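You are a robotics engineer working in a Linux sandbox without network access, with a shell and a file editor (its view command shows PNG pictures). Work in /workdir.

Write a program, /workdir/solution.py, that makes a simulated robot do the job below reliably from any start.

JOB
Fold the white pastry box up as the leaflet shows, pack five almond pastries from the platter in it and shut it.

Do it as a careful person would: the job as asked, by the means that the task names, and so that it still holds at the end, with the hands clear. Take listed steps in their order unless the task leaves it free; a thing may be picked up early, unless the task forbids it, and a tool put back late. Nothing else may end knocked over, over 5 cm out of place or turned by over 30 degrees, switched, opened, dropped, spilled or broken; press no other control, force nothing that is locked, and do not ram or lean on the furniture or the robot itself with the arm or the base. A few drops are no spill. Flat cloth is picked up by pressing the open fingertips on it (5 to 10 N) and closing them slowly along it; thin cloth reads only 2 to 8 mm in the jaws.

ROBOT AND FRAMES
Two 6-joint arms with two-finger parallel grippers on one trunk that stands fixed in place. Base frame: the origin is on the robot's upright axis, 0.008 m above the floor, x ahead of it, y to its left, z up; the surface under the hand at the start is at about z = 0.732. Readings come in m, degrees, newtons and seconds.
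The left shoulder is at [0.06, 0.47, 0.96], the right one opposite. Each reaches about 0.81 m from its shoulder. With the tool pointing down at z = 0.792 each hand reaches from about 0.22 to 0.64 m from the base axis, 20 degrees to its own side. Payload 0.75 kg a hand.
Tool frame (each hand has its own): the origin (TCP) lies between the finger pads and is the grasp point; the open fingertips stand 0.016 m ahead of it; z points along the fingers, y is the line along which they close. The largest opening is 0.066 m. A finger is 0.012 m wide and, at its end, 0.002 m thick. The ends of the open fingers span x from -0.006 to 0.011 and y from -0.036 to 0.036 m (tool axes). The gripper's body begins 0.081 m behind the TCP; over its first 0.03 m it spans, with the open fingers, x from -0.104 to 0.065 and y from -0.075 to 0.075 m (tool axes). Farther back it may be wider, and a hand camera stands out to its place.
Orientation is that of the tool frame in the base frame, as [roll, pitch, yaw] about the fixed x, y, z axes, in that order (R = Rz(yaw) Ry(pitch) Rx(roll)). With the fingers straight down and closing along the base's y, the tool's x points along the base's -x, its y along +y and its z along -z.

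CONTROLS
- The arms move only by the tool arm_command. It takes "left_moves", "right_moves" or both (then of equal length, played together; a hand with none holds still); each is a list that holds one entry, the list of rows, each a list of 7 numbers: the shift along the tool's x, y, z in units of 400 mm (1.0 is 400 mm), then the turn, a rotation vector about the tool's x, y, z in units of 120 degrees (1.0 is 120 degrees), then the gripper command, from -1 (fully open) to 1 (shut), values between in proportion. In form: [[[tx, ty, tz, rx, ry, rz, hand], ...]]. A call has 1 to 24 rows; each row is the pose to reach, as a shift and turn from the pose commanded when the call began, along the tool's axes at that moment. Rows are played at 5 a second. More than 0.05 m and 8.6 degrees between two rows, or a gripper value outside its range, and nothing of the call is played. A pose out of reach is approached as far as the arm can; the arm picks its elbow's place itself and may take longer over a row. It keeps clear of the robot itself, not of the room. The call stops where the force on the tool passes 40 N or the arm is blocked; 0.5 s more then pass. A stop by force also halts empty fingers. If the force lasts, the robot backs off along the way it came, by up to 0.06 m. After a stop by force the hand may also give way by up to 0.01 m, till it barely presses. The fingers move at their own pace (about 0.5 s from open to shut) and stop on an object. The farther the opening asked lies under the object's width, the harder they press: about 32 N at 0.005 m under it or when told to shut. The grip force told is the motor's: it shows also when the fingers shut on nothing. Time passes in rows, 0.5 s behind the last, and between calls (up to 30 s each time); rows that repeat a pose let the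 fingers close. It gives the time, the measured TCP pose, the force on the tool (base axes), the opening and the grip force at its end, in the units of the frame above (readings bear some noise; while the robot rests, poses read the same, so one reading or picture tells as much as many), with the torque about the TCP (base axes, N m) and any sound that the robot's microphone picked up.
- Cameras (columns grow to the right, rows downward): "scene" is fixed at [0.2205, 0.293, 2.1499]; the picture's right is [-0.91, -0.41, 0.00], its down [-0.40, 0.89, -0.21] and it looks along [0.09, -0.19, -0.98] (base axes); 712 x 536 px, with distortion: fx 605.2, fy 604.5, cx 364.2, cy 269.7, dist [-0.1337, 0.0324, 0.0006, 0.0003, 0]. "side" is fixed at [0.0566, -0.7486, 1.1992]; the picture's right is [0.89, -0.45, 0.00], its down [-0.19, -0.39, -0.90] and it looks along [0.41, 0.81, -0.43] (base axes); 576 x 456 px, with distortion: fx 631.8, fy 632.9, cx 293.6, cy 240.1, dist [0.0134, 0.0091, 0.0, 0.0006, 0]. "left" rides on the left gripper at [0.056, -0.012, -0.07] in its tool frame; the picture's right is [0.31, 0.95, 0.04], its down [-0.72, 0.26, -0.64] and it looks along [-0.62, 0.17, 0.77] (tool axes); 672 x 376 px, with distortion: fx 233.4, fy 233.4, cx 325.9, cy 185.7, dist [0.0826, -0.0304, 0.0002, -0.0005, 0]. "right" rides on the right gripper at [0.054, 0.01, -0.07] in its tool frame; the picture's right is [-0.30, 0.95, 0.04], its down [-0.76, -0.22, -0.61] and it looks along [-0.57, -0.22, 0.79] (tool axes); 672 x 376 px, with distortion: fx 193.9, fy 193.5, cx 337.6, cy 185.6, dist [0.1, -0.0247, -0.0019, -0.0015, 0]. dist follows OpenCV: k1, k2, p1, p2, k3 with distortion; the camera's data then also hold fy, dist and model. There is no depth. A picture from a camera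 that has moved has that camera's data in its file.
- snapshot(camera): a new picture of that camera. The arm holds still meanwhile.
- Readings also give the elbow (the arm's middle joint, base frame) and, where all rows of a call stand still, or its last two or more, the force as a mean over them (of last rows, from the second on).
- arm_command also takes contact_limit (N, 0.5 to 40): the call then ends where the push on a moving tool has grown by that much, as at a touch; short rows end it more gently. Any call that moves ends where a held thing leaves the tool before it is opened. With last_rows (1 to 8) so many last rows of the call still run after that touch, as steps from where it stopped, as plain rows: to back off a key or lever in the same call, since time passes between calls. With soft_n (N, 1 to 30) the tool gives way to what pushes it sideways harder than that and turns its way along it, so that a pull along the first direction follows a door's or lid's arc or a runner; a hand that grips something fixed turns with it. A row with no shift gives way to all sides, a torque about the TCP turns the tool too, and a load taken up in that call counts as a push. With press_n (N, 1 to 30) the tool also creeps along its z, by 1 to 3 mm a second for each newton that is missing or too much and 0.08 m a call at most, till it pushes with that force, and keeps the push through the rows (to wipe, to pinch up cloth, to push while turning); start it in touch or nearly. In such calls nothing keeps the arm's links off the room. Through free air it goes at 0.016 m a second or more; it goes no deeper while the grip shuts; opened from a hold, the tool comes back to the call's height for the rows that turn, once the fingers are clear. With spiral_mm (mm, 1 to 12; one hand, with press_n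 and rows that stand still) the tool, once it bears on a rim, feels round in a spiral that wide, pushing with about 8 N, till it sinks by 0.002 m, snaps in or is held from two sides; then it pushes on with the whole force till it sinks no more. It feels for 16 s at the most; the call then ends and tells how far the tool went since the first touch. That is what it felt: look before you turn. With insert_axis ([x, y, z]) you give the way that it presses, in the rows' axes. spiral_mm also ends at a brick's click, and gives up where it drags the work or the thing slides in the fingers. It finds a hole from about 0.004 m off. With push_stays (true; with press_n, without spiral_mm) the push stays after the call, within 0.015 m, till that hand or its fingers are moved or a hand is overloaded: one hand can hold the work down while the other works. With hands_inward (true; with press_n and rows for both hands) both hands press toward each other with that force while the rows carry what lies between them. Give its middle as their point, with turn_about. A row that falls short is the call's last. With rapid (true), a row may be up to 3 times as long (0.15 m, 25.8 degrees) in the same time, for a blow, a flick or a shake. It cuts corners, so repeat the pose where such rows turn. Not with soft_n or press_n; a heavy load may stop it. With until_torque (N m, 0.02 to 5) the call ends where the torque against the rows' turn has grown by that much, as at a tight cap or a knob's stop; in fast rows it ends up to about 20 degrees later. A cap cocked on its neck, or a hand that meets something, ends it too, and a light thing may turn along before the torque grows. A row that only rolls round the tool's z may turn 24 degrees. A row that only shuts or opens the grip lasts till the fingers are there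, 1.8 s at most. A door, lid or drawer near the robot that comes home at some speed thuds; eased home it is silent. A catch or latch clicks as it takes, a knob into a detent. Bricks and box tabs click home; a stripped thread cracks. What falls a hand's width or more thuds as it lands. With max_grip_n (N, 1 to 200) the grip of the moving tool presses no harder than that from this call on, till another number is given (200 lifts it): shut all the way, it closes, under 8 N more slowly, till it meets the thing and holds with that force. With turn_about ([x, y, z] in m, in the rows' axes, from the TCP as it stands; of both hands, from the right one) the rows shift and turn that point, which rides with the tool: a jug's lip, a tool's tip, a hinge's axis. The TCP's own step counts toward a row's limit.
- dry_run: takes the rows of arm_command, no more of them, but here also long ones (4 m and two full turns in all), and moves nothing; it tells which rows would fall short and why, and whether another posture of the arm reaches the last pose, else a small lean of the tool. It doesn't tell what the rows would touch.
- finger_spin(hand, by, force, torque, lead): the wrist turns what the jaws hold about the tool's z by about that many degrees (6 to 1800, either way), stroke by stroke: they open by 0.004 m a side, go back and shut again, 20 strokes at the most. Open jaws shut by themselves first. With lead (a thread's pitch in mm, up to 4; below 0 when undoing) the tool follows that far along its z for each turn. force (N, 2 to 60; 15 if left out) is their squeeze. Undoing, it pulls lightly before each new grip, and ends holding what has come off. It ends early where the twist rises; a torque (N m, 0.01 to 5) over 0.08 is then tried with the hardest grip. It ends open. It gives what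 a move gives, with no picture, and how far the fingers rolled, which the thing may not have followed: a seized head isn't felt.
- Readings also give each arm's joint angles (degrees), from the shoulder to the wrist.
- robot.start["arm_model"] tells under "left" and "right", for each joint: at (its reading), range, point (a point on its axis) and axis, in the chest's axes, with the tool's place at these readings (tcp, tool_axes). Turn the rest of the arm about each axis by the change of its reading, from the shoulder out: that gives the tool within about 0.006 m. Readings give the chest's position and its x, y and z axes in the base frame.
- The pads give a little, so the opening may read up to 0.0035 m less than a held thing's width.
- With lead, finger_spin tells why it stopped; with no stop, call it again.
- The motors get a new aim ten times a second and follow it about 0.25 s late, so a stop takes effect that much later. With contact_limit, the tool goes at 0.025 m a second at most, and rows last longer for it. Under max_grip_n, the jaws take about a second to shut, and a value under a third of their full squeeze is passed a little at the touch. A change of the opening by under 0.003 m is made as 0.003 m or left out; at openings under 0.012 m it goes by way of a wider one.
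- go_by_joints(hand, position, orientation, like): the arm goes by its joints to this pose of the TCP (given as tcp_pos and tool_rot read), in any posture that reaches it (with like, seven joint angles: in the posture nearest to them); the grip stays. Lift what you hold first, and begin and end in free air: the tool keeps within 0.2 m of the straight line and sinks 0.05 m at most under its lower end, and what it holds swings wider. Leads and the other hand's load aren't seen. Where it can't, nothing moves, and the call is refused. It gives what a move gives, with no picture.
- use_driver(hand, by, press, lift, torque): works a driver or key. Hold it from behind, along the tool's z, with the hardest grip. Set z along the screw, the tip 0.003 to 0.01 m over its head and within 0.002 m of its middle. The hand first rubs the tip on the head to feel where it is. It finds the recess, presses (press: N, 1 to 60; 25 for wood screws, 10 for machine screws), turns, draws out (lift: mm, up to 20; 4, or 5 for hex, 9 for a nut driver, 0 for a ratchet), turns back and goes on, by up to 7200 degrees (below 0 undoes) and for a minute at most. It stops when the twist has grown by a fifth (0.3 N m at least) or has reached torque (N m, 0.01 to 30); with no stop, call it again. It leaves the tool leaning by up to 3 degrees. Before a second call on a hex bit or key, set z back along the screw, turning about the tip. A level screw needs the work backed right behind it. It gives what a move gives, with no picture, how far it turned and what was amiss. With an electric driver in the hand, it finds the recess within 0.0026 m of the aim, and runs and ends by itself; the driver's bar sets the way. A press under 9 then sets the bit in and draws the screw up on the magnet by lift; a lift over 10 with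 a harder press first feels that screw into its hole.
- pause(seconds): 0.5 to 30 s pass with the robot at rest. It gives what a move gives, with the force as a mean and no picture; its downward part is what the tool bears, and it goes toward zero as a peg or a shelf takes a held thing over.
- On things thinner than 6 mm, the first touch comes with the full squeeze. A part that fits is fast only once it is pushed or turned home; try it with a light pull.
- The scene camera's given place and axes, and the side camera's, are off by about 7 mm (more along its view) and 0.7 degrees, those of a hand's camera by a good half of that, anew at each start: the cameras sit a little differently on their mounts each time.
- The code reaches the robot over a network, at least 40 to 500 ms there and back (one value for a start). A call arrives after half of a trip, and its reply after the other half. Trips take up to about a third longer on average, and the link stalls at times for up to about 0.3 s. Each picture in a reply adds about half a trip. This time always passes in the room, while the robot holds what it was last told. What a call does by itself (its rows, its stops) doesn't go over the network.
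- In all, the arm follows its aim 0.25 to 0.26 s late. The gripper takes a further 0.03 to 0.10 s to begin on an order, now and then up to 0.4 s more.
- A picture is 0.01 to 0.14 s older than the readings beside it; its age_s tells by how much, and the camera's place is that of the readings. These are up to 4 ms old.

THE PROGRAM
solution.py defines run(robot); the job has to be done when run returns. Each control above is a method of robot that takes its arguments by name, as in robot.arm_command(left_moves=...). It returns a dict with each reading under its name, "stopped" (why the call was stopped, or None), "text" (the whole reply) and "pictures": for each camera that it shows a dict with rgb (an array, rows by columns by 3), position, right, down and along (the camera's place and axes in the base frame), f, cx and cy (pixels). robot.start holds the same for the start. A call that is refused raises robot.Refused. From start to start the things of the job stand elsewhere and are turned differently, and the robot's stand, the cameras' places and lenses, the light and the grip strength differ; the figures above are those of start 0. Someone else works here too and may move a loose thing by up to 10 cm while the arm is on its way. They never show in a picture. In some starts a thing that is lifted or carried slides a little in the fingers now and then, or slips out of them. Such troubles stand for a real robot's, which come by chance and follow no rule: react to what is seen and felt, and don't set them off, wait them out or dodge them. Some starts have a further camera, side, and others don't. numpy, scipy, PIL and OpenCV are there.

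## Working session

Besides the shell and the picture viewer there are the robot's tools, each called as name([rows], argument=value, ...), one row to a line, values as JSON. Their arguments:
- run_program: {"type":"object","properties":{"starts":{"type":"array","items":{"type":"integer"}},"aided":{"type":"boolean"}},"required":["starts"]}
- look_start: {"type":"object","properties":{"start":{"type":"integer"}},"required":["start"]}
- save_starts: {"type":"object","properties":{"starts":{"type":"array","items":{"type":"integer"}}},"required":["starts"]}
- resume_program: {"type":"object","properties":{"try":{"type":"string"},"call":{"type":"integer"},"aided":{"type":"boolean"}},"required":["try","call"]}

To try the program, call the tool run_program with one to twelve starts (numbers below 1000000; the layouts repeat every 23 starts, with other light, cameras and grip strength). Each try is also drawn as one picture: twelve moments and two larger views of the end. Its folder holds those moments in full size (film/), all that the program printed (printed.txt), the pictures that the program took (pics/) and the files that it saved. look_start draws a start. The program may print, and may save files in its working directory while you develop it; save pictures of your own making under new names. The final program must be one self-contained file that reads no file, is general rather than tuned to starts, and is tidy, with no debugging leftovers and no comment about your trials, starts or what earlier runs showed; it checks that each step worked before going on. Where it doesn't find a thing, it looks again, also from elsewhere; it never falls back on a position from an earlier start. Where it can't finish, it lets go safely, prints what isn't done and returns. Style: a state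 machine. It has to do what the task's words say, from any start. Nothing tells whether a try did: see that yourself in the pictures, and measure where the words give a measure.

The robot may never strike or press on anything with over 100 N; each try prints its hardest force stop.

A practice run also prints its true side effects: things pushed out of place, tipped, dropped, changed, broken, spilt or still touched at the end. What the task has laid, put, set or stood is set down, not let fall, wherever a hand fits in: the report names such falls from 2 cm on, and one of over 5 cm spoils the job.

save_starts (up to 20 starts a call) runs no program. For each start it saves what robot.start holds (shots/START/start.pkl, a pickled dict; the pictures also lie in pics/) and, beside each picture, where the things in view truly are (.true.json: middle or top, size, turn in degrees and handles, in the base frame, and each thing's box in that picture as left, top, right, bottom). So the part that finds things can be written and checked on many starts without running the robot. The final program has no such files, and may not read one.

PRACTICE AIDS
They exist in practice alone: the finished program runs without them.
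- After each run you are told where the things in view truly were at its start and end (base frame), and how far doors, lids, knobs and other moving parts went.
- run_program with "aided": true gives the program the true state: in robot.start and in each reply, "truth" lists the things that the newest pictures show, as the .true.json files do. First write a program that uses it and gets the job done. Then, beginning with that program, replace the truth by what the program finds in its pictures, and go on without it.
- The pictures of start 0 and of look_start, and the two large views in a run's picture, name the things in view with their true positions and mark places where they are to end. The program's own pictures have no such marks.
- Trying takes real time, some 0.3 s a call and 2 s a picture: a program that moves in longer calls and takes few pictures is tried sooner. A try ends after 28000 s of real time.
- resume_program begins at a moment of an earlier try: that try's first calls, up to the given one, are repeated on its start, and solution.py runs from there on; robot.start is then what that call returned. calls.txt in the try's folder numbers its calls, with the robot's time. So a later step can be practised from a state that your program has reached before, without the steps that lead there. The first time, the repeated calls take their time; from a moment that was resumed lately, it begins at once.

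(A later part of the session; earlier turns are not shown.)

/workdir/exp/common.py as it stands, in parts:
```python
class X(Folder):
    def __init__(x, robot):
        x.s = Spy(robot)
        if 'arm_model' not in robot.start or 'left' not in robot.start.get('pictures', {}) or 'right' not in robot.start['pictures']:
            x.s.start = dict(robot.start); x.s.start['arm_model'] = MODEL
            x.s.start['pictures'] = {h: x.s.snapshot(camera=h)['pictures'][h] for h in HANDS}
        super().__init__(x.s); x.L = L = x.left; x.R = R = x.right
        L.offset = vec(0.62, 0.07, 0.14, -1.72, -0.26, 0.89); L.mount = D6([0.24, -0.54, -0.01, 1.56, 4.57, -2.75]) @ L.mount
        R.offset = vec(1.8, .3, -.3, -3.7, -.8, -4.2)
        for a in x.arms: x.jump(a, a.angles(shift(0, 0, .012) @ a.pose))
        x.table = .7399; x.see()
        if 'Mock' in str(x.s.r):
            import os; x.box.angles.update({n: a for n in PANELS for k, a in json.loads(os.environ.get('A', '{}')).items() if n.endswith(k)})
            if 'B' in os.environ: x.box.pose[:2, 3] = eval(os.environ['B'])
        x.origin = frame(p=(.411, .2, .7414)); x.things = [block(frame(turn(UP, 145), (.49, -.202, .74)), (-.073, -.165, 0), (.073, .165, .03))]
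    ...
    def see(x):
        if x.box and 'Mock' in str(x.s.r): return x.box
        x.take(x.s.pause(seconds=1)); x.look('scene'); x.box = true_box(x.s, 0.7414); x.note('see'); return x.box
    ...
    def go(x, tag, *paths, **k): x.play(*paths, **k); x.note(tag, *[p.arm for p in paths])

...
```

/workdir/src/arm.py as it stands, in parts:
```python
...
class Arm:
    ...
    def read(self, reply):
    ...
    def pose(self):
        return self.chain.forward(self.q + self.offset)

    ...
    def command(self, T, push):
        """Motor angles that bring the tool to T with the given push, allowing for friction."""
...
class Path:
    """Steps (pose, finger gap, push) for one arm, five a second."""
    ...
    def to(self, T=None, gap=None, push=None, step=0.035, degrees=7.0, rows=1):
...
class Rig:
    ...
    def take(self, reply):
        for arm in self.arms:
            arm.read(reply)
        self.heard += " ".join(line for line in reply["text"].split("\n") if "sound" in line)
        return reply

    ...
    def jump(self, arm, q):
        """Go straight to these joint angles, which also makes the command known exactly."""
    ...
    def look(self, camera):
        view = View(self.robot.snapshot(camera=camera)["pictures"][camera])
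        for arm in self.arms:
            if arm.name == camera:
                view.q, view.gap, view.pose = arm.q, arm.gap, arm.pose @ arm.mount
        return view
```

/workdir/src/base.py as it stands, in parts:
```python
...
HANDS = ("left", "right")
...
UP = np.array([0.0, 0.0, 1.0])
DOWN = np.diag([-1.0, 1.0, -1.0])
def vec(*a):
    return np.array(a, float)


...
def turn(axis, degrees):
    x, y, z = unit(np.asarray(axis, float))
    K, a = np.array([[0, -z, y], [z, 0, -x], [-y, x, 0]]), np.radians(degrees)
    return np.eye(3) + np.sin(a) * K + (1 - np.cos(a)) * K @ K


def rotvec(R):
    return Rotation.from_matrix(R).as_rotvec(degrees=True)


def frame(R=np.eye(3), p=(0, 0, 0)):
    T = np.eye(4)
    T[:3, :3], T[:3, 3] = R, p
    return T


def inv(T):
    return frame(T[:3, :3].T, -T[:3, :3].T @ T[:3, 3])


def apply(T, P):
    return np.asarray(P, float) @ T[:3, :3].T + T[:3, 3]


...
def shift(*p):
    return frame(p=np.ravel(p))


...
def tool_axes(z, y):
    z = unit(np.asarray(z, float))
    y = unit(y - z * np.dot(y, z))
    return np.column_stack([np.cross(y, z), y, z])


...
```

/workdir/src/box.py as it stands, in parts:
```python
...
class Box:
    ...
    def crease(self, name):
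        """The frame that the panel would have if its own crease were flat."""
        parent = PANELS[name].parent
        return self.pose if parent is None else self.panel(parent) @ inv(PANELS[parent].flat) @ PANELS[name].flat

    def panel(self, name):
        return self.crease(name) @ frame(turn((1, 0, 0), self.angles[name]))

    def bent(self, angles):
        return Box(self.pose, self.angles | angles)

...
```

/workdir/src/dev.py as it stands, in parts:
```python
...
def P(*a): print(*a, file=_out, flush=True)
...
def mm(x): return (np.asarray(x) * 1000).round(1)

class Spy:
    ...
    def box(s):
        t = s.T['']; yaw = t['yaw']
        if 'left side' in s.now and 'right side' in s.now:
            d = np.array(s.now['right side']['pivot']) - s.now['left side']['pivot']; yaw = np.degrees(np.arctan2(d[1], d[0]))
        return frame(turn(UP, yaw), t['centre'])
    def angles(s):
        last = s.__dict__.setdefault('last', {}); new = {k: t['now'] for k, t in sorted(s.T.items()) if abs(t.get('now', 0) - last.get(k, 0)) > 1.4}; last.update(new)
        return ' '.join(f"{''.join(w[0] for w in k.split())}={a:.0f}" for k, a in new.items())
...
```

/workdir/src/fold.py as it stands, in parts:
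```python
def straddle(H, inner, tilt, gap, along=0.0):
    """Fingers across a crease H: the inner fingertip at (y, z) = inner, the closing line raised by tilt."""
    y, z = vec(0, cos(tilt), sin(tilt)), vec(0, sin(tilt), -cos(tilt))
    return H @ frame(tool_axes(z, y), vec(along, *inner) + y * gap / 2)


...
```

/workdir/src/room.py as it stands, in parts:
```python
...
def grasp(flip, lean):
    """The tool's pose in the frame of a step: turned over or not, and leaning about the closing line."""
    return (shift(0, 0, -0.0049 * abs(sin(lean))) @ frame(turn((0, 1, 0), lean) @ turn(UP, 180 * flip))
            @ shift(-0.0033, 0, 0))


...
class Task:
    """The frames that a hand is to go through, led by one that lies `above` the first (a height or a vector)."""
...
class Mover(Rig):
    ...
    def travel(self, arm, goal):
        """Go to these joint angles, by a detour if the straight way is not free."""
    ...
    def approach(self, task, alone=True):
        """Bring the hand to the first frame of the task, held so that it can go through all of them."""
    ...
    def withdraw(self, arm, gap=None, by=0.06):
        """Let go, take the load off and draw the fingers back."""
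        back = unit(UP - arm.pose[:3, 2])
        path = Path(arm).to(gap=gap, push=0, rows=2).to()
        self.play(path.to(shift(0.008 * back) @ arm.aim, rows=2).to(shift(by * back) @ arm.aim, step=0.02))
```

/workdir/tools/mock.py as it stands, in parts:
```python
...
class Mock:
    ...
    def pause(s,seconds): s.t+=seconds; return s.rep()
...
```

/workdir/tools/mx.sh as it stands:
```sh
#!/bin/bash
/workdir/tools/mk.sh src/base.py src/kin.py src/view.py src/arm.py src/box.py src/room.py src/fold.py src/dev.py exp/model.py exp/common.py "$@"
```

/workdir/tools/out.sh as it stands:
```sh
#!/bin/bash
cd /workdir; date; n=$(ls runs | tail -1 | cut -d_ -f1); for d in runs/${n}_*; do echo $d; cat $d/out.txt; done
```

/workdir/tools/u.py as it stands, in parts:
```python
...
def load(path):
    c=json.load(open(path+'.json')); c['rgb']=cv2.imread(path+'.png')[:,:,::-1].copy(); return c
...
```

```bash
cd /workdir && cat > exp/e8.py <<'E'
def main(x):
    R=x.R; L=x.L
    R.aim=R.tips
    x.go('up',Path(R).to(shift(0,0,.06)@R.aim,step=.012).to(rows=4))
    x.travel(R,R.angles(frame(DOWN,(.35,-.3,.92))))
    x.see(); P({k:round(v,1) for k,v in x.box.angles.items()})
    # left presses top, both fingertips along the wall
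    F=x.box.pose@frame(tool_axes(-UP,vec(1,0,0)),(0,-.0875,.0555))
    t=Task(L,[F],.06,30,.04)
    p=x.approach(t,alone=False).to(shift(.004*UP)@F,step=.02).to().to()
    x.go('over',p); x.look('left')
    for f in (5,12,20,28):
        x.go(f'press {f}',Path(L).to(F,push=-f*UP,rows=3).to(rows=3)); P({k:round(x.s.T[k]['now'],1) for k in ('front wall','wall top','inner wall')})
    x.withdraw(L)
    x.see(); P({k:round(v,1) for k,v in x.box.angles.items()})
    x.look('left')
    P(x.s.o['text'])
    for t in x.s.all: P(t)
E
tools/mx.sh exp/e8.py
```

```text
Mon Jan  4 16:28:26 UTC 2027
```

resume_program(try="045_start2", call=221, aided=true)

```text
start 2: the program ran to its end; ended at 575 s after 21 calls; force stops 0; side effects: none; picture: runs/046_start2/film.png
truly, at the start (base frame, m): white pastry box middle [0.411, 0.2, 0.741], turned 0.0 degrees; almond pastry middle [0.442, -0.242, 0.756], turned -24.0 degrees; white pastry box inside top [0.411, 0.201, 0.743], turned 0.0 degrees; almond pastry middle [0.414, -0.311, 0.756], turned 137.0 degrees; almond pastry middle [0.486, -0.195, 0.756], turned -28.0 degrees; almond pastry middle [0.548, -0.107, 0.756], turned -23.0 degrees; almond pastry middle [0.532, -0.158, 0.756], turned 157.0 degrees; white pastry box left front ear middle [0.274, 0.083, 0.741], turned to -0.0 degrees (shut 90.0, open 0.0); white pastry box front wall middle [0.41, 0.083, 0.741], turned to -0.0 degrees (shut 90.0, open 0.0); white pastry box wall top middle [0.41, 0.055, 0.741], turned to -0.0 degrees (shut 90.0, open 0.0); white pastry box left side middle [0.275, 0.201, 0.741], turned to 0.0 degrees (shut 90.0, open 0.0); white pastry box inner wall middle [0.41, 0.028, 0.741], turned to -0.0 degrees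 (shut 90.0, open 0.0); platter middle [0.49, -0.202, 0.745], turned 145.0 degrees; white pastry box left back ear middle [0.276, 0.316, 0.741], turned to 0.0 degrees (shut 90.0, open 0.0); white pastry box back wall middle [0.412, 0.316, 0.741], turned to -0.0 degrees (shut 90.0, open 0.0); white pastry box right front ear middle [0.546, 0.081, 0.741], turned to -0.0 degrees (shut 90.0, open 0.0)
truly, at the end (base frame, m): white pastry box middle [0.395, 0.108, 0.741], turned 1.0 degrees; almond pastry middle [0.442, -0.242, 0.756], turned -24.0 degrees; white pastry box inside top [0.395, 0.11, 0.743], turned 1.0 degrees; almond pastry middle [0.414, -0.311, 0.756], turned 137.0 degrees; almond pastry middle [0.486, -0.195, 0.756], turned -28.0 degrees; almond pastry middle [0.548, -0.107, 0.756], turned -23.0 degrees; almond pastry middle [0.532, -0.158, 0.756], turned 157.0 degrees; white pastry box inner wall middle [0.397, 0.009, 0.794], turned to 61.0 degrees (shut 90.0, open 0.0); white pastry box wall top middle [0.397, -0.014, 0.783], turned to 48.7 degrees (shut 90.0, open 0.0); white pastry box front wall middle [0.397, 0.001, 0.761], turned to 50.9 degrees (shut 90.0, open 0.0); white pastry box left front ear middle [0.31, 0.013, 0.77], turned to 80.8 degrees (shut 90.0, open 0.0); white pastry box right side middle [0.51, 0.11, 0.766], turned to 81.9 degrees (shut 90.0, open 0.0); white pastry box left side middle [0.28, 0.106, 0.766], turned to 81.9 degrees (shut 90.0, open 0.0); white pastry box right back ear middle [0.483, 0.208, 0.769], turned to 67.8 degrees (shut 90.0, open 0.0); white pastry box left back ear middle [0.303, 0.205, 0.769], turned to 67.1 degrees (shut 90.0, open 0.0); white pastry box back wall middle [0.393, 0.224, 0.741],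 turned to -0.0 degrees (shut 90.0, open 0.0)
truly, parts that move: white pastry box left front ear turns from 90 (shut) to 0 (open) degrees: -0 at the start, -0 to 90 on the way, 80.8 at the end; white pastry box front wall turns from 90 (shut) to 0 (open) degrees: -0 at the start, -0 to 89.8 on the way, 50.9 at the end; white pastry box wall top turns from 90 (shut) to 0 (open) degrees: -0 at the start, -0 to 85.7 on the way, 48.7 at the end; white pastry box left side turns from 90 (shut) to 0 (open) degrees: 0 at the start, 0 to 90.3 on the way, 81.9 at the end; white pastry box inner wall turns from 90 (shut) to 0 (open) degrees: -0 at the start, -0 to 109.9 on the way, 61 at the end; white pastry box left back ear turns from 90 (shut) to 0 (open) degrees: 0 at the start, 0 to 67.2 on the way, 67.1 at the end; white pastry box back wall turns from 90 (shut) to 0 (open) degrees: -0 at the start, -1.9 to 1.3 on the way, -0 at the end; white pastry box right front ear turns from 90 (shut) to 0 (open) degrees: -0 at the start, -0 to 88.6 on the way, 80.8 at the end
```

```bash
cd /workdir && tools/out.sh
```

```text
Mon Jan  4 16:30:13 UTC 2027
runs/046_start2
  6 see B395,98,747 1/3 fw=87 iw=83 lbe=67 lfe=89 ls=88 rbe=68 rs=88 wt=62
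  7 up r3,-87,94 e0,0,-1 F0,0,-6 g30/0 B395,109,741 1/0 fw=51 iw=60 lfe=81 ls=82 rs=82 wt=50
 10 see  
{'floor': 0.0, 'front': 51.4, 'rim': 50.0, 'inner': 60.3, 'back': -0.0, 'lid': 0.0, 'flap': 0.0, 'near side': 82.5, 'near front ear': 81.4, 'near back ear': 67.1, 'near wing': 0.0, 'far side': 82.5, 'far front ear': 0.0, 'far back ear': 67.8, 'far wing': 0.0}
 12 over l1,-88,61 e1,-1,1 F2,-2,5 g60/1  
 14 press 5 l0,-88,60 e0,0,4 F-9,12,11 g60/0  rfe=82
{'front wall': 51.4, 'wall top': 49.4, 'inner wall': 61.6}
 15 press 12 l0,-87,57 e1,1,1 F3,-2,14 g60/0  iw=66 lfe=84 ls=85 rfe=84 rs=85
{'front wall': 52.1, 'wall top': 49.0, 'inner wall': 65.7}
 16 press 20 l0,-83,51 e0,5,-5 F-3,6,20 g60/0  fw=55 iw=71 lfe=88 ls=90 rfe=88 rs=90
{'front wall': 55.1, 'wall top': 50.3, 'inner wall': 71.2}
 17 press 28 l0,-82,51 e0,5,-5 F14,-15,32 g60/0  iw=76 wt=46
{'front wall': 56.2, 'wall top': 45.5, 'inner wall': 76.3}
 20 see B395,108,741 1/0 fw=51 iw=61 lfe=81 ls=82 rfe=81 rs=82 wt=49
{'floor': 0.0, 'front': 50.9, 'rim': 48.7, 'inner': 61.0, 'back': -0.0, 'lid': 0.0, 'flap': 0.0, 'near side': 81.9, 'near front ear': 80.8, 'near back ear': 67.1, 'near wing': 0.0, 'far side': 81.9, 'far front ear': 80.8, 'far back ear': 67.8, 'far wing': 0.0}
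taken
{'name': 'white pastry box', 'centre': [0.395, 0.108, 0.741], 'size': [0.223, 0.183, 0.003], 'yaw': 1.0, 'tilt': 0, 'foot_top_z': [0.74, 0.743]}
{'name': 'almond pastry', 'centre': [0.442, -0.242, 0.756], 'size': [0.1, 0.035, 0.023], 'yaw': -24.0, 'tilt': 0, 'foot_top_z': [0.744, 0.767]}
{'name': 'white pastry box inside', 'top': [0.395, 0.11, 0.743], 'size': [0.196, 0.146], 'yaw': 1.0}
{'name': 'almond pastry', 'centre': [0.414, -0.311, 0.756], 'size': [0.1, 0.035, 0.023], 'yaw': 137.0, 'tilt': 0, 'foot_top_z': [0.744, 0.767]}
{'name': 'almond pastry', 'centre': [0.486, -0.195, 0.756], 'size': [0.1, 0.035, 0.023], 'yaw': -28.0, 'tilt': 0, 'foot_top_z': [0.744, 0.767]}
{'name': 'almond pastry', 'centre': [0.548, -0.107, 0.756], 'size': [0.1, 0.035, 0.023], 'yaw': -23.0, 'tilt': 0, 'foot_top_z': [0.744, 0.767]}
{'name': 'almond pastry', 'centre': [0.532, -0.158, 0.756], 'size': [0.1, 0.035, 0.023], 'yaw': 157.0, 'tilt': 0, 'foot_top_z': [0.744, 0.767]}
{'name': 'white pastry box inner wall', 'centre': [0.397, 0.009, 0.794], 'handles': [[0.397, 0.025, 0.8]], 'moves': 'turns', 'axis': [-1.0, -0.02, 0.0], 'pivot': [0.397, -0.013, 0.786], 'now': 61.0, 'shut_open': [90.0, 0.0]}
{'name': 'white pastry box wall top', 'centre': [0.397, -0.014, 0.783], 'moves': 'turns', 'axis': [-1.0, -0.02, 0.0], 'pivot': [0.397, -0.015, 0.779], 'now': 48.7, 'shut_open': [90.0, 0.0]}
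{'name': 'white pastry box front wall', 'centre': [0.397, 0.001, 0.761], 'moves': 'turns', 'axis': [-1.0, -0.02, 0.0], 'pivot': [0.397, 0.016, 0.741], 'now': 50.9, 'shut_open': [90.0, 0.0]}
{'name': 'white pastry box left front ear', 'centre': [0.31, 0.013, 0.77], 'handles': [[0.334, 0.01, 0.763]], 'moves': 'turns', 'axis': [-0.14, 0.0, 0.99], 'pivot': [0.282, 0.018, 0.766], 'now': 80.8, 'shut_open': [90.0, 0.0]}
{'name': 'white pastry box right side', 'centre': [0.51, 0.11, 0.766], 'moves': 'turns', 'axis': [0.02, -1.0, 0.0], 'pivot': [0.507, 0.11, 0.741], 'now': 81.9, 'shut_open': [90.0, 0.0]}
{'name': 'white pastry box left side', 'centre': [0.28, 0.106, 0.766], 'moves': 'turns', 'axis': [-0.02, 1.0, 0.0], 'pivot': [0.284, 0.106, 0.741], 'now': 81.9, 'shut_open': [90.0, 0.0]}
{'name': 'white pastry box right back ear', 'centre': [0.483, 0.208, 0.769], 'handles': [[0.463, 0.216, 0.768]], 'moves': 'turns', 'axis': [0.14, 0.0, 0.99], 'pivot': [0.509, 0.198, 0.766], 'now': 67.8, 'shut_open': [90.0, 0.0]}
{'name': 'white pastry box left back ear', 'centre': [0.303, 0.205, 0.769], 'handles': [[0.324, 0.214, 0.762]], 'moves': 'turns', 'axis': [0.14, 0.0, -0.99], 'pivot': [0.278, 0.194, 0.766], 'now': 67.1, 'shut_open': [90.0, 0.0]}
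{'name': 'white pastry box back wall', 'centre': [0.393, 0.224, 0.741], 'moves': 'turns', 'axis': [1.0, 0.02, 0.0], 'pivot': [0.393, 0.2, 0.741], 'now': -0.0, 'shut_open': [90.0, 0.0]}
```

```bash
cd /workdir && python3 - <<'E'
s=open('exp/common.py').read()
s=s.replace("        for a in x.arms: x.jump(a, a.angles(shift(0, 0, .012) @ a.pose))\n","""        for a in x.arms:
            if a.name in globals().get('STILL', ''): a.told = a.command(a.tips, np.zeros(3))
            else: x.jump(a, a.angles(shift(0, 0, .012) @ a.pose))
""")
open('exp/common.py','w').write(s)
E
cat > exp/e8.py <<'E'
STILL='right'
def main(x):
    R=x.R; L=x.L
    def ang(tag=''):
        a=[x.s.T[k]['now'] for k in ('front wall','wall top','inner wall')]
        b=x.box.bent(dict(zip(('front','rim','inner'),a)))
        P('      ',a,round(sum(a),1),'tab',mm(apply(inv(b.pose)@b.panel('inner'),(0,.0507,0)))[1:], x.s.T['left side']['now'].__round__(1))
    ang()
    for i in range(2): x.take(x.s.pause(seconds=3)); x.look('scene'); ang()
    x.see(); H=x.box.crease('front')
    F0=straddle(H,(-0.004,0.007),0,0)
    R.grasp=min((grasp(f,l) for f in (0,1) for l in range(-30,31,10)), key=lambda G: np.linalg.norm(rotvec((inv(F0@G)@R.pose)[:3,:3])))
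    R.aim=R.tips
    def at(gap,z,tilt=0): return straddle(H,(0.002,z),tilt,-gap)
    def go(tag,p): x.go(tag,p); ang()
    go('low',Path(R).to(at(.03,.008),.03,rows=4).to(rows=3))
    go('sq',Path(R).to(at(.010,.007),0,rows=6).to(rows=5))
    for t in (8,16,24):
        go(f'tilt {t}',Path(R).to(at(R.gap,.007,t),push=-8*UP,rows=4).to(rows=5))
    go('back',Path(R).to(at(R.gap,.007,0),push=-20*UP,rows=4).to(rows=5))
    go('open',Path(R).to(push=0,rows=4).to(straddle(H,(-.0033,.01),0,0),.03,rows=4).to(rows=5))
    for i in range(2): x.take(x.s.pause(seconds=5)); x.look('scene'); ang()
    x.look('right')
E
tools/mx.sh exp/e8.py
```

```text
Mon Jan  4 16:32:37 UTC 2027
```

resume_program(try="045_start2", call=221, aided=true)

```text
start 2: the program ran to its end; ended at 566 s after 14 calls; force stops 0; side effects: pillow box front is still touched; pillow box inner is still touched; picture: runs/047_start2/film.png
truly, at the start (base frame, m): white pastry box middle [0.411, 0.2, 0.741], turned 0.0 degrees; almond pastry middle [0.442, -0.242, 0.756], turned -24.0 degrees; white pastry box inside top [0.411, 0.201, 0.743], turned 0.0 degrees; almond pastry middle [0.414, -0.311, 0.756], turned 137.0 degrees; almond pastry middle [0.486, -0.195, 0.756], turned -28.0 degrees; almond pastry middle [0.548, -0.107, 0.756], turned -23.0 degrees; almond pastry middle [0.532, -0.158, 0.756], turned 157.0 degrees; white pastry box left front ear middle [0.274, 0.083, 0.741], turned to -0.0 degrees (shut 90.0, open 0.0); white pastry box front wall middle [0.41, 0.083, 0.741], turned to -0.0 degrees (shut 90.0, open 0.0); white pastry box wall top middle [0.41, 0.055, 0.741], turned to -0.0 degrees (shut 90.0, open 0.0); white pastry box left side middle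 [0.275, 0.201, 0.741], turned to 0.0 degrees (shut 90.0, open 0.0); white pastry box inner wall middle [0.41, 0.028, 0.741], turned to -0.0 degrees (shut 90.0, open 0.0); platter middle [0.49, -0.202, 0.745], turned 145.0 degrees; white pastry box left back ear middle [0.276, 0.316, 0.741], turned to 0.0 degrees (shut 90.0, open 0.0); white pastry box back wall middle [0.412, 0.316, 0.741], turned to -0.0 degrees (shut 90.0, open 0.0); white pastry box right front ear middle [0.546, 0.081, 0.741], turned to -0.0 degrees (shut 90.0, open 0.0)
truly, at the end (base frame, m): white pastry box middle [0.398, 0.099, 0.741], turned 1.0 degrees; almond pastry middle [0.442, -0.242, 0.756], turned -24.0 degrees; white pastry box inside top [0.398, 0.101, 0.743], turned 1.0 degrees; almond pastry middle [0.414, -0.311, 0.756], turned 137.0 degrees; almond pastry middle [0.486, -0.195, 0.756], turned -28.0 degrees; almond pastry middle [0.548, -0.107, 0.756], turned -23.0 degrees; almond pastry middle [0.532, -0.158, 0.756], turned 157.0 degrees; white pastry box inner wall middle [0.4, 0.014, 0.769], turned to 110.3 degrees (shut 90.0, open 0.0); white pastry box wall top middle [0.4, 0.012, 0.792], turned to 69.8 degrees (shut 90.0, open 0.0); white pastry box front wall middle [0.4, 0.008, 0.766], turned to 90.5 degrees (shut 90.0, open 0.0); white pastry box back wall middle [0.396, 0.216, 0.741], turned to 0.0 degrees (shut 90.0, open 0.0); white pastry box left back ear middle [0.309, 0.196, 0.767], turned to 67.1 degrees (shut 90.0, open 0.0); white pastry box right back ear middle [0.483, 0.2, 0.767], turned to 67.8 degrees (shut 90.0, open 0.0); white pastry box left side middle [0.286, 0.097, 0.766], turned to 88.4 degrees (shut 90.0, open 0.0); white pastry box right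 side middle [0.51, 0.102, 0.766], turned to 88.4 degrees (shut 90.0, open 0.0); white pastry box lid middle [0.393, 0.327, 0.741], turned to -0.0 degrees (shut 90.0, open 0.0)
truly, parts that move: white pastry box left front ear turns from 90 (shut) to 0 (open) degrees: -0 at the start, -0 to -0 on the way, -0 at the end; white pastry box front wall turns from 90 (shut) to 0 (open) degrees: -0 at the start, -0 to 90.5 on the way, 90.5 at the end; white pastry box wall top turns from 90 (shut) to 0 (open) degrees: -0 at the start, -0 to 70.4 on the way, 69.8 at the end; white pastry box left side turns from 90 (shut) to 0 (open) degrees: 0 at the start, 0 to 88.4 on the way, 88.4 at the end; white pastry box inner wall turns from 90 (shut) to 0 (open) degrees: -0 at the start, -0 to 110.3 on the way, 110.3 at the end; white pastry box left back ear turns from 90 (shut) to 0 (open) degrees: 0 at the start, 0 to 67.2 on the way, 67.1 at the end; white pastry box back wall turns from 90 (shut) to 0 (open) degrees: -0 at the start, -0 to -0 on the way, 0 at the end; white pastry box right front ear turns from 90 (shut) to 0 (open) degrees: -0 at the start, -0 to -0 on the way, -0 at the end
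```

```bash
cd /workdir && tools/out.sh
```

```text
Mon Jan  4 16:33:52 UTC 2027
runs/047_start2
  5 see B396,100,741 1/0 fw=87 iw=85 lbe=67 ls=88 rbe=68 rs=88 wt=62
       [87.0, 61.7, 84.7] 233.4 tab [-58.2  11.9] 88.0
       [87.0, 61.7, 84.7] 233.4 tab [-58.2  11.9] 88.0
       [87.0, 61.7, 84.7] 233.4 tab [-58.2  11.9] 88.0
 11 see  
 12 low r0,-77,24 e3,3,16 F-8,-11,5 g30/0 B398,101,741 1/0 iw=81 wt=64
       [87.0, 64.5, 81.1] 232.6 tab [-57.5  12.1] 87.9
 13 sq r-1,-85,23 e3,4,16 F12,20,-4 g11/14 B398,100,741 1/0 fw=90 iw=104 wt=70
       [89.5, 70.4, 104.2] 264.1 tab [-80.5   1.1] 88.1
 14 tilt 8 r0,-86,22 e3,2,15 F-10,-18,10 g9/23 B398,99,741 1/0 iw=110
       [90.5, 69.8, 110.3] 270.6 tab [-85.4   0.8] 88.4
^^^
  File "solution.py", line 988, in go
    def go(x, tag, *paths, **k): x.play(*paths, **k); x.note(tag, *[p.arm for p in paths])
                                 ~~~~~~^^^^^^^^^^^^^
  File "solution.py", line 331, in play
    goals.append(np.r_[path.arm.command(T, push), gap])
                       ~~~~~~~~~~~~~~~~^^^^^^^^^
  File "solution.py", line 269, in command
    raise Trouble(f"a pose is out of the {self.name} arm's reach")
<run_path>.Trouble: a pose is out of the right arm's reach
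```

```bash
cd /workdir && cat tools/lib.py; ls runs/046_start2/pics runs/004_start2 | head -40; ls runs/004_start2/pics | head -80 | tr '\n' ' '; ls /tmp/*.py /tmp/*.pkl
```

```text
import pickle,sys,os
for f in ['base','kin','view','arm','box','room']: exec(open(f'/workdir/src/{f}.py').read())
np.set_printoptions(precision=4, suppress=True, linewidth=160)
def start(i): return pickle.load(open(f'/workdir/shots/{i}/start.pkl','rb'))
def chains(s): return {h:Chain(s['arm_model'][h],frame(np.array(s['chest axes']).T,s['chest position'])) for h in HANDS}
def readT(o,h): return frame(Rotation.from_euler('xyz', o[h + '_tool_rot'], degrees=True).as_matrix(), o[h + '_tcp_pos']) @ shift(0, 0, TIP)
def readq(o,h): return np.array(o[h+'_joint angles'])[Chain.USED]
runs/004_start2:
calls.txt
film
film.png
log.pkl
out.txt
pics
printed.txt
solution.py

runs/046_start2/pics:
270_scene.json
270_scene.png
271_left.json
271_left.png
272_right.json
272_right.png
276_scene.json
276_scene.png
280_scene.json
280_scene.png
283_left.json
283_left.png
290_scene.json
290_scene.png
291_left.json
291_left.png
000_left.json 000_left.png 000_right.json 000_right.png 000_scene.json 000_scene.png 000_side.json 000_side.png 003_left.json 003_left.png 006_left.json 006_left.png 008_left.json 008_left.png 011_left.json 011_left.png 013_left.json 013_left.png 016_left.json 016_left.png 018_left.json 018_left.png 021_left.json 021_left.png 023_left.json 023_left.png 026_left.json 026_left.png 029_left.json 029_left.png 031_left.json 031_left.png 034_left.json 034_left.png 036_left.json 036_left.png 039_left.json 039_left.png 042_left.json 042_left.png 044_left.json 044_left.png 047_left.json 047_left.png 049_left.json 049_left.png 052_left.json 052_left.png 057_left.json 057_left.png 060_left.json 060_left.png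 064_left.json 064_left.png 067_left.json 067_left.png 071_left.json 071_left.png 075_left.json 075_left.png 079_left.json 079_left.png 082_left.json 082_left.png 085_left.json 085_left.png 092_right.json 092_right.png 095_right.json 095_right.png 097_right.json 097_right.png 099_right.json 099_right.png 102_right.json 102_right.png 104_right.json 104_right.png 106_right.json 106_right.png /tmp/a.py
/tmp/allv.pkl
/tmp/c.py
/tmp/cal.py
/tmp/dbg.py
/tmp/fing.py
/tmp/fit0.py
/tmp/id.py
/tmp/t.py
```

```bash
cd /workdir && cat tools/fit0.py tools/cal.py
```

```text
exec(open('/workdir/tools/lib.py').read())
half=np.array([(0,-195.1),(45,-195.1),(45,-198.2),(78,-198.2),(78,-195.1),(106.4,-195.1),(108.9,-148),(113.5,-148.6),(149,-148.6),(159.2,-130),(159.2,-88.2),(161.1,-88.2),(161.1,88.2),(159.2,88.2),(159.2,126),(149,144.4),(113.5,144.4),(108,146.4),(118,149.5),(128,158),(138.2,171.9),(148.5,191.2),(148.5,291.7),(108.3,307.2),(108.3,314),(102.1,316),(91,355.3),(0,355.3)])/1000
def pts():
    P=[];N=[];I=[];S=[]
    for i,(a,b) in enumerate(zip(half[:-1],half[1:])):
        L=np.linalg.norm(b-a)
        if L<0.008: continue
        t=(b-a)/L; n=vec(t[1],-t[0])
        for s in np.linspace(0.003,L-0.003,max(2,int(L/0.004))):
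            for m in (1,-1):
                p=a+t*s; P.append([m*p[0],p[1],0.0015]); N.append([m*n[0],n[1],0]); I.append(i); S.append(s/L)
    return map(np.array,(P,N,I,S))
P,N,I,S=pts()
def fit(v,X,radii=(30,20,12,8,5,3,3)):
    blue=cv2.GaussianBlur(v.rgb[...,2],(0,0),0.7); dark=cv2.dilate((cv2.erode((v.rgb.max(-1)<75).astype(np.uint8),np.ones((5,5)))),np.ones((13,13))).astype(np.float32)
    for r in radii:
        uv=v.project(apply(X,P)); tt=v.project(apply(X,P+1e-4*np.cross(UP,N)))-uv; nn=v.project(apply(X,P+1e-4*N))-uv
        n=np.stack([tt[:,1],-tt[:,0]],1); n/=np.linalg.norm(n,axis=1,keepdims=True)+1e-12; n*=np.sign((n*nn).sum(1))[:,None]
        s=np.arange(-r-1,r+1.01,0.25); G=uv[:,None]+n[:,None]*s[None,:,None]
        b=sample(blue,G); g=(b[:,:-8]-b[:,8:])*(sample(dark,G[:,4:-4])<0.1)*v.inside(G[:,4:-4]); s=s[4:-4]
        k=g.argmax(1); gm=g.max(1); ok=gm>20
        w=np.clip(g-0.6*gm[:,None],0,None)*(np.abs(s[None]-s[k][:,None])<2); off=(w*s).sum(1)/(w.sum(1)+1e-9)
        tgt=uv+n*off[:,None]
        D=lambda x:frame(Rotation.from_rotvec(x[:3]).as_matrix(),x[3:])
        f=lambda x:np.r_[((v.project(apply(D(x)@X,P[ok]))-tgt[ok])*n[ok]).sum(1),x[:3]*30,x[3:]*200]
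        o=optimize.least_squares(f,np.zeros(6),loss='cauchy',f_scale=max(0.7,r/6),x_scale=0.01)
        X=D(o.x)@X
    res=o.fun[:-6]; mm=-res/((n*nn).sum(1)[ok]*10)
    return X,ok,res,mm
if __name__=='__main__':
    Bs=pickle.load(open('tools/boxes.pkl','rb'))
    L=pickle.load(open('runs/003_start2/log.pkl','rb'))
    items=[(l['pic'],Bs[2],l['o']) for l in L if l.get('cam')=='left'][:14]+[(start(i)['pictures']['left'],Bs[i],start(i)) for i in range(12)]
    acc=[]
    for pic,B,o in items:
        v=View(pic); X,ok,res,mm=fit(v,inv(v.pose)@B)
        T=readT(o,'left'); Tt=B@inv(X)@inv(v.pose)@T; E=inv(T)@Tt
        print(readq(o,'left'),ok.sum(),np.median(abs(res)).round(2),'world',((Tt[:3,3]-T[:3,3])*1000).round(1),rotvec(Tt[:3,:3]@T[:3,:3].T).round(1),'tool',(E[:3,3]*1000).round(1),rotvec(E[:3,:3]).round(1))
        if np.median(abs(res))<0.7: acc.append(np.c_[I[ok],S[ok],mm])
    acc=np.vstack(acc)
    for i in np.unique(I):
        a=acc[acc[:,0]==i]; print(half[i]*1000,half[i+1]*1000,[np.median(a[(a[:,1]>=lo)&(a[:,1]<=lo+.4),2]).round(1).item() for lo in(0,.3,.6)])
exec(open('/workdir/tools/lib.py').read())
allv=pickle.load(open('/tmp/allv.pkl','rb')); Bs=pickle.load(open('tools/boxes.pkl','rb'))
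D=lambda x:frame(Rotation.from_rotvec(x[:3],degrees=True).as_matrix(),x[3:]/1000)
def grav(c,q):
    Ls=c.links(q); ax=[T[:3,:3]@a for T,a in zip(Ls,c.axes)]; pt=[apply(T,p) for T,p in zip(Ls,c.points)]
    tip=Ls[-1]@c.home
    ms=[(1,0.8,(pt[1]+2*pt[2])/3),(2,0.73,(pt[2]+pt[4])/2),(4,0.8,apply(tip,[0,0,-0.12]))]
    return np.array([sum(np.cross(p-pt[j],-9.81*m*UP)@ax[j] for k,m,p in ms if k>=j) for j in range(6)])
if __name__=='__main__':
  for (st,h),V in allv.items():
    c=chains(start(st))[h]; V=[x for x in V if x['tag']=='view']
    for x in V: x['g']=grav(c,x['q'])
    dq=np.diff([x['q']-x['lag'] for x in V],axis=0); lag=np.array([x['lag'] for x in V])[1:]; g=np.array([x['g'] for x in V])[1:]
    print(st,h,' | '.join(f"{np.median(lag[dq[:,j]>0,j]):.2f} {np.median(lag[dq[:,j]<0,j]):.2f}" for j in range(6)))
    if h=='right': continue
    V=[x for x in V if x['res']<0.2 and x['n']>100]
    for name,use in (('off',[]),('off+grav',['g']),('off+lag',['l']),('off+grav+lag',['g','l']),('off+g+sign',['g','s'])):
        def f(p,raw=False):
            r=[];e=[]
            for x in V:
                q=x['q']+p[:6]+p[18:24]*x['g']*('g' in use)+p[24:30]*(np.tanh(x['lag']/0.15)*('l' in use)+np.tanh(x['g']/0.05)*('s' in use))
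                T=c.forward(q)@inv(c.forward(x['q']))@x['T']
                X=inv(T@D(p[6:12])@x['cam'])@Bs[st]@D(p[12:18])
                a=apply(X,x['pts'][::8]);b=apply(x['X'],x['pts'][::8])
                r.append(((a/np.linalg.norm(a,axis=1)[:,None]-b/np.linalg.norm(b,axis=1)[:,None])*200/np.sqrt(len(a))).ravel())
                E=x['cam']@X@inv(x['X'])@inv(x['cam']); e.append(np.r_[E[:3,3]*1000,rotvec(E[:3,:3])])
            if raw: return np.array(e)
            return np.r_[np.concatenate(r),0.3*p/np.r_[[3]*6,[.3]*3,[4]*3,.05,.05,.2,.5,.5,.5,[1]*12]]
        o=optimize.least_squares(f,np.zeros(30)); p=o.x
        print('  ',name,len(V),f(p,True).std(0).round(2),'off',p[:6].round(1),'cam',p[6:12].round(1),'box',p[12:18].round(1),'g',p[19:23].round(2),'l',p[24:30].round(2))
```

```bash
cd /workdir && cat > /tmp/slot.py <<'E'
exec(open('/workdir/tools/lib.py').read())
from PIL import Image
allv=pickle.load(open('/tmp/allv.pkl','rb'))
print(allv.keys(), allv[2,'left'][0].keys())
L=pickle.load(open('runs/004_start2/log.pkl','rb')); print(len(L),L[0].keys())
for st in (2,6,9):
  for h in HANDS:
    print(st,h,[(i,int(np.linalg.norm(apply(x['X'],(0.06,-.085,0)))*1000),round(x['res'],2)) for i,x in enumerate(allv[st,h])])
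E
python3 /tmp/slot.py
```

```text
dict_keys([(2, 'left'), (2, 'right'), (6, 'left'), (6, 'right'), (9, 'left'), (9, 'right')]) dict_keys(['tag', 'q', 'lag', 'tau', 'T', 'X', 'n', 'res', 'cam', 'F', 'pts', 'nrm', 'pic'])
90 dict_keys(['tag', 'cmd', 'o'])
2 left [(0, 332, np.float64(0.06)), (1, 293, np.float64(0.13)), (2, 281, np.float64(0.07)), (3, 326, np.float64(0.11)), (4, 339, np.float64(0.07)), (5, 293, np.float64(0.08)), (6, 214, np.float64(0.09)), (7, 330, np.float64(0.09)), (8, 247, np.float64(0.11)), (9, 333, np.float64(0.1)), (10, 283, np.float64(0.1)), (11, 295, np.float64(0.12)), (12, 223, np.float64(0.07)), (13, 342, np.float64(0.08)), (14, 344, np.float64(0.06)), (15, 426, np.float64(0.1)), (16, 265, np.float64(0.09)), (17, 280, np.float64(0.09)), (18, 249, np.float64(0.06)), (19, 217, np.float64(0.09)), (20, 278, np.float64(0.14)), (21, 278, np.float64(0.13)), (22, 278, np.float64(0.11)), (23, 278, np.float64(0.1)), (24, 278, np.float64(0.11)), (25, 240, np.float64(0.12)), (26, 237, np.float64(0.17)), (27, 237, np.float64(0.16)), (28, 237, np.float64(0.18))]
2 right [(0, 274, np.float64(0.08)), (1, 274, np.float64(0.07)), (2, 305, np.float64(0.07)), (3, 320, np.float64(0.09)), (4, 272, np.float64(0.09)), (5, 300, np.float64(0.08)), (6, 271, np.float64(0.06)), (7, 265, np.float64(0.07)), (8, 231, np.float64(0.05)), (9, 248, np.float64(0.1))]
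6 left [(0, 467, np.float64(0.1)), (1, 322, np.float64(0.05)), (2, 408, np.float64(0.08)), (3, 330, np.float64(0.09)), (4, 311, np.float64(0.1)), (5, 208, np.float64(0.1)), (6, 284, np.float64(0.07)), (7, 332, np.float64(0.08)), (8, 211, np.float64(0.11)), (9, 357, np.float64(0.09)), (10, 306, np.float64(0.38)), (11, 213, np.float64(0.07)), (12, 329, np.float64(0.22)), (13, 251, np.float64(0.08)), (14, 339, np.float64(0.1)), (15, 272, np.float64(0.13)), (16, 299, np.float64(0.12)), (17, 347, np.float64(0.1)), (18, 238, np.float64(0.23)), (19, 422, np.float64(0.06)), (20, 284, np.float64(0.11)), (21, 283, np.float64(0.11)), (22, 283, np.float64(0.11)), (23, 283, np.float64(0.12)), (24, 283, np.float64(0.1)), (25, 249, np.float64(0.08)), (26, 247, np.float64(0.09)), (27, 247, np.float64(0.09)), (28, 247, np.float64(0.1)), (29, 247, np.float64(0.1)), (30, 247, np.float64(0.1)), (31, 247, np.float64(0.12)), (32, 247, np.float64(0.1)), (33, 247, np.float64(0.1))]
6 right [(0, 289, np.float64(0.07)), (1, 368, np.float64(0.07)), (2, 361, np.float64(0.08)), (3, 293, np.float64(0.08)), (4, 301, np.float64(0.07)), (5, 290, np.float64(0.09)), (6, 340, np.float64(0.09)), (7, 338, np.float64(0.09)), (8, 271, np.float64(0.1)), (9, 264, np.float64(0.09))]
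9 left [(0, 319, np.float64(0.04)), (1, 403, np.float64(0.08)), (2, 330, np.float64(0.11)), (3, 306, np.float64(0.1)), (4, 244, np.float64(0.06)), (5, 183, np.float64(0.06)), (6, 276, np.float64(0.07)), (7, 215, np.float64(0.08)), (8, 351, np.float64(0.08)), (9, 306, np.float64(0.38)), (10, 207, np.float64(0.07)), (11, 343, np.float64(0.08)), (12, 241, np.float64(0.09)), (13, 329, np.float64(0.08)), (14, 203, np.float64(0.05)), (15, 340, np.float64(0.07)), (16, 259, np.float64(0.47)), (17, 250, np.float64(0.09)), (18, 394, np.float64(0.09)), (19, 331, np.float64(0.11)), (20, 271, np.float64(0.1)), (21, 271, np.float64(0.08)), (22, 271, np.float64(0.1)), (23, 271, np.float64(0.09)), (24, 271, np.float64(0.07)), (25, 233, np.float64(0.1)), (26, 231, np.float64(0.08)), (27, 230, np.float64(0.09)), (28, 231, np.float64(0.1)), (29, 230, np.float64(0.1)), (30, 230, np.float64(0.13)), (31, 230, np.float64(0.15)), (32, 230, np.float64(0.12)), (33, 230, np.float64(0.11))]
9 right [(0, 220, np.float64(0.09)), (1, 354, np.float64(0.09)), (2, 360, np.float64(0.07)), (3, 343, np.float64(0.08)), (4, 281, np.float64(0.06)), (5, 217, np.float64(0.06)), (6, 279, np.float64(0.05)), (7, 297, np.float64(0.06)), (8, 293, np.float64(0.09)), (9, 331, np.float64(0.08))]
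```

```bash
cd /workdir && cat > exp/e9.py <<'E'
def main(x):
    L=x.L; x.travel(x.R,x.R.angles(frame(DOWN,(.35,-.35,.95)))); out=[]
    for u,v,lean in ((-.02,-.087,0),(-.025,-.087,20),(-.10,-.08,0)):
        F=x.box.pose@frame(DOWN,(u,v,.010))@frame(turn((0,1,0),lean))
        try:
            x.travel(L,L.angles(shift(0,0,.03)@F)); L.aim=L.tips; x.go('at',Path(L).to(F,step=.01).to(rows=3)); w=x.look('left'); out.append((w.rgb,w.pose,w.focal,w.centre,w.dist,x.box.pose))
        except Exception as e: P(repr(e))
    pickle.dump(out,open('v.pkl','wb'))
    x.withdraw(L)
E
tools/mx.sh exp/e9.py
```

```text
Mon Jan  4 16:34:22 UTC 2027
```

run_program(starts=[2], aided=true)

```text
start 2: the program ran to its end; ended at 22 s after 15 calls; force stops 0; side effects: none; picture: runs/048_start2/film.png
truly, at the start (base frame, m): white pastry box middle [0.411, 0.2, 0.741], turned 0.0 degrees; almond pastry middle [0.442, -0.242, 0.756], turned -24.0 degrees; white pastry box inside top [0.411, 0.201, 0.743], turned 0.0 degrees; almond pastry middle [0.414, -0.311, 0.756], turned 137.0 degrees; almond pastry middle [0.486, -0.195, 0.756], turned -28.0 degrees; almond pastry middle [0.548, -0.107, 0.756], turned -23.0 degrees; almond pastry middle [0.532, -0.158, 0.756], turned 157.0 degrees; white pastry box left front ear middle [0.274, 0.083, 0.741], turned to -0.0 degrees (shut 90.0, open 0.0); white pastry box front wall middle [0.41, 0.083, 0.741], turned to -0.0 degrees (shut 90.0, open 0.0); white pastry box wall top middle [0.41, 0.055, 0.741], turned to -0.0 degrees (shut 90.0, open 0.0); white pastry box left side middle [0.275, 0.201, 0.741], turned to 0.0 degrees (shut 90.0, open 0.0); white pastry box inner wall middle [0.41, 0.028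, 0.741], turned to -0.0 degrees (shut 90.0, open 0.0); platter middle [0.49, -0.202, 0.745], turned 145.0 degrees; white pastry box left back ear middle [0.276, 0.316, 0.741], turned to 0.0 degrees (shut 90.0, open 0.0); white pastry box back wall middle [0.412, 0.316, 0.741], turned to -0.0 degrees (shut 90.0, open 0.0); white pastry box right front ear middle [0.546, 0.081, 0.741], turned to -0.0 degrees (shut 90.0, open 0.0)
truly, at the end (base frame, m): white pastry box middle [0.409, 0.2, 0.741], turned -1.0 degrees; almond pastry middle [0.442, -0.242, 0.756], turned -24.0 degrees; white pastry box inside top [0.409, 0.202, 0.743], turned -1.0 degrees; almond pastry middle [0.414, -0.311, 0.756], turned 137.0 degrees; almond pastry middle [0.486, -0.195, 0.756], turned -28.0 degrees; almond pastry middle [0.548, -0.107, 0.756], turned -23.0 degrees; almond pastry middle [0.532, -0.158, 0.756], turned 157.0 degrees; white pastry box left front ear middle [0.271, 0.084, 0.741], turned to 0.0 degrees (shut 90.0, open 0.0); white pastry box left side middle [0.273, 0.202, 0.741], turned to 0.0 degrees (shut 90.0, open 0.0); white pastry box front wall middle [0.407, 0.084, 0.741], turned to 0.0 degrees (shut 90.0, open 0.0); white pastry box wall top middle [0.407, 0.056, 0.741], turned to 0.1 degrees (shut 90.0, open 0.0); white pastry box inner wall middle [0.407, 0.028, 0.741], turned to -0.0 degrees (shut 90.0, open 0.0); white pastry box left back ear middle [0.274, 0.318, 0.741], turned to 0.0 degrees (shut 90.0, open 0.0); white pastry box back wall middle [0.41, 0.316, 0.741], turned to -0.0 degrees (shut 90.0, open 0.0); white pastry box right front ear middle [0.543, 0.081, 0.741], turned to 0.0 degrees (shut 90.0, open 0.0); white pastry box right side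 middle [0.545, 0.198, 0.741], turned to 0.0 degrees (shut 90.0, open 0.0)
truly, parts that move: white pastry box left front ear turns from 90 (shut) to 0 (open) degrees: -0 at the start, -0 to -0 on the way, 0 at the end; white pastry box front wall turns from 90 (shut) to 0 (open) degrees: -0 at the start, -0 to -0 on the way, 0 at the end; white pastry box wall top turns from 90 (shut) to 0 (open) degrees: -0 at the start, -0 to 0.1 on the way, 0.1 at the end; white pastry box left side turns from 90 (shut) to 0 (open) degrees: 0 at the start, 0 to 0 on the way, 0 at the end; white pastry box inner wall turns from 90 (shut) to 0 (open) degrees: -0 at the start, -0 to -0 on the way, -0 at the end; white pastry box left back ear turns from 90 (shut) to 0 (open) degrees: 0 at the start, 0 to 0 on the way, 0 at the end; white pastry box back wall turns from 90 (shut) to 0 (open) degrees: -0 at the start, -0 to -0 on the way, -0 at the end; white pastry box right front ear turns from 90 (shut) to 0 (open) degrees: -0 at the start, -0 to -0 on the way, 0 at the end
```

```bash
cd /workdir && tools/out.sh; ls runs/048_start2/pics
```

```text
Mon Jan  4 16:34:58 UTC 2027
runs/048_start2
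  4 see B411,200,741 0/0 
  7 at l-21,-86,8 e-1,2,-2 F-1,2,4 g66/0  
 10 at l-23,-90,12 e2,-2,1 F-3,2,4 g66/0  
 13 at l-98,-80,9 e0,1,-1 F2,-2,5 g66/0 B409,200,741 -1/0 
000_left.json
000_left.png
000_right.json
000_right.png
000_scene.json
000_scene.png
000_side.json
000_side.png
004_scene.json
004_scene.png
009_left.json
009_left.png
012_left.json
012_left.png
016_left.json
016_left.png
```

```bash
cd /workdir && python3 -c "
from PIL import Image
a=[Image.open(f'runs/048_start2/pics/{n}_left.png') for n in ('009','016')]
o=Image.new('RGB',(1344,1504))
for i,x in enumerate(a): o.paste(x.resize((1344,752),Image.LANCZOS),(0,752*i))
o.resize((1075,1203)).save('/tmp/o.png')"
```

```text
(no output)
```

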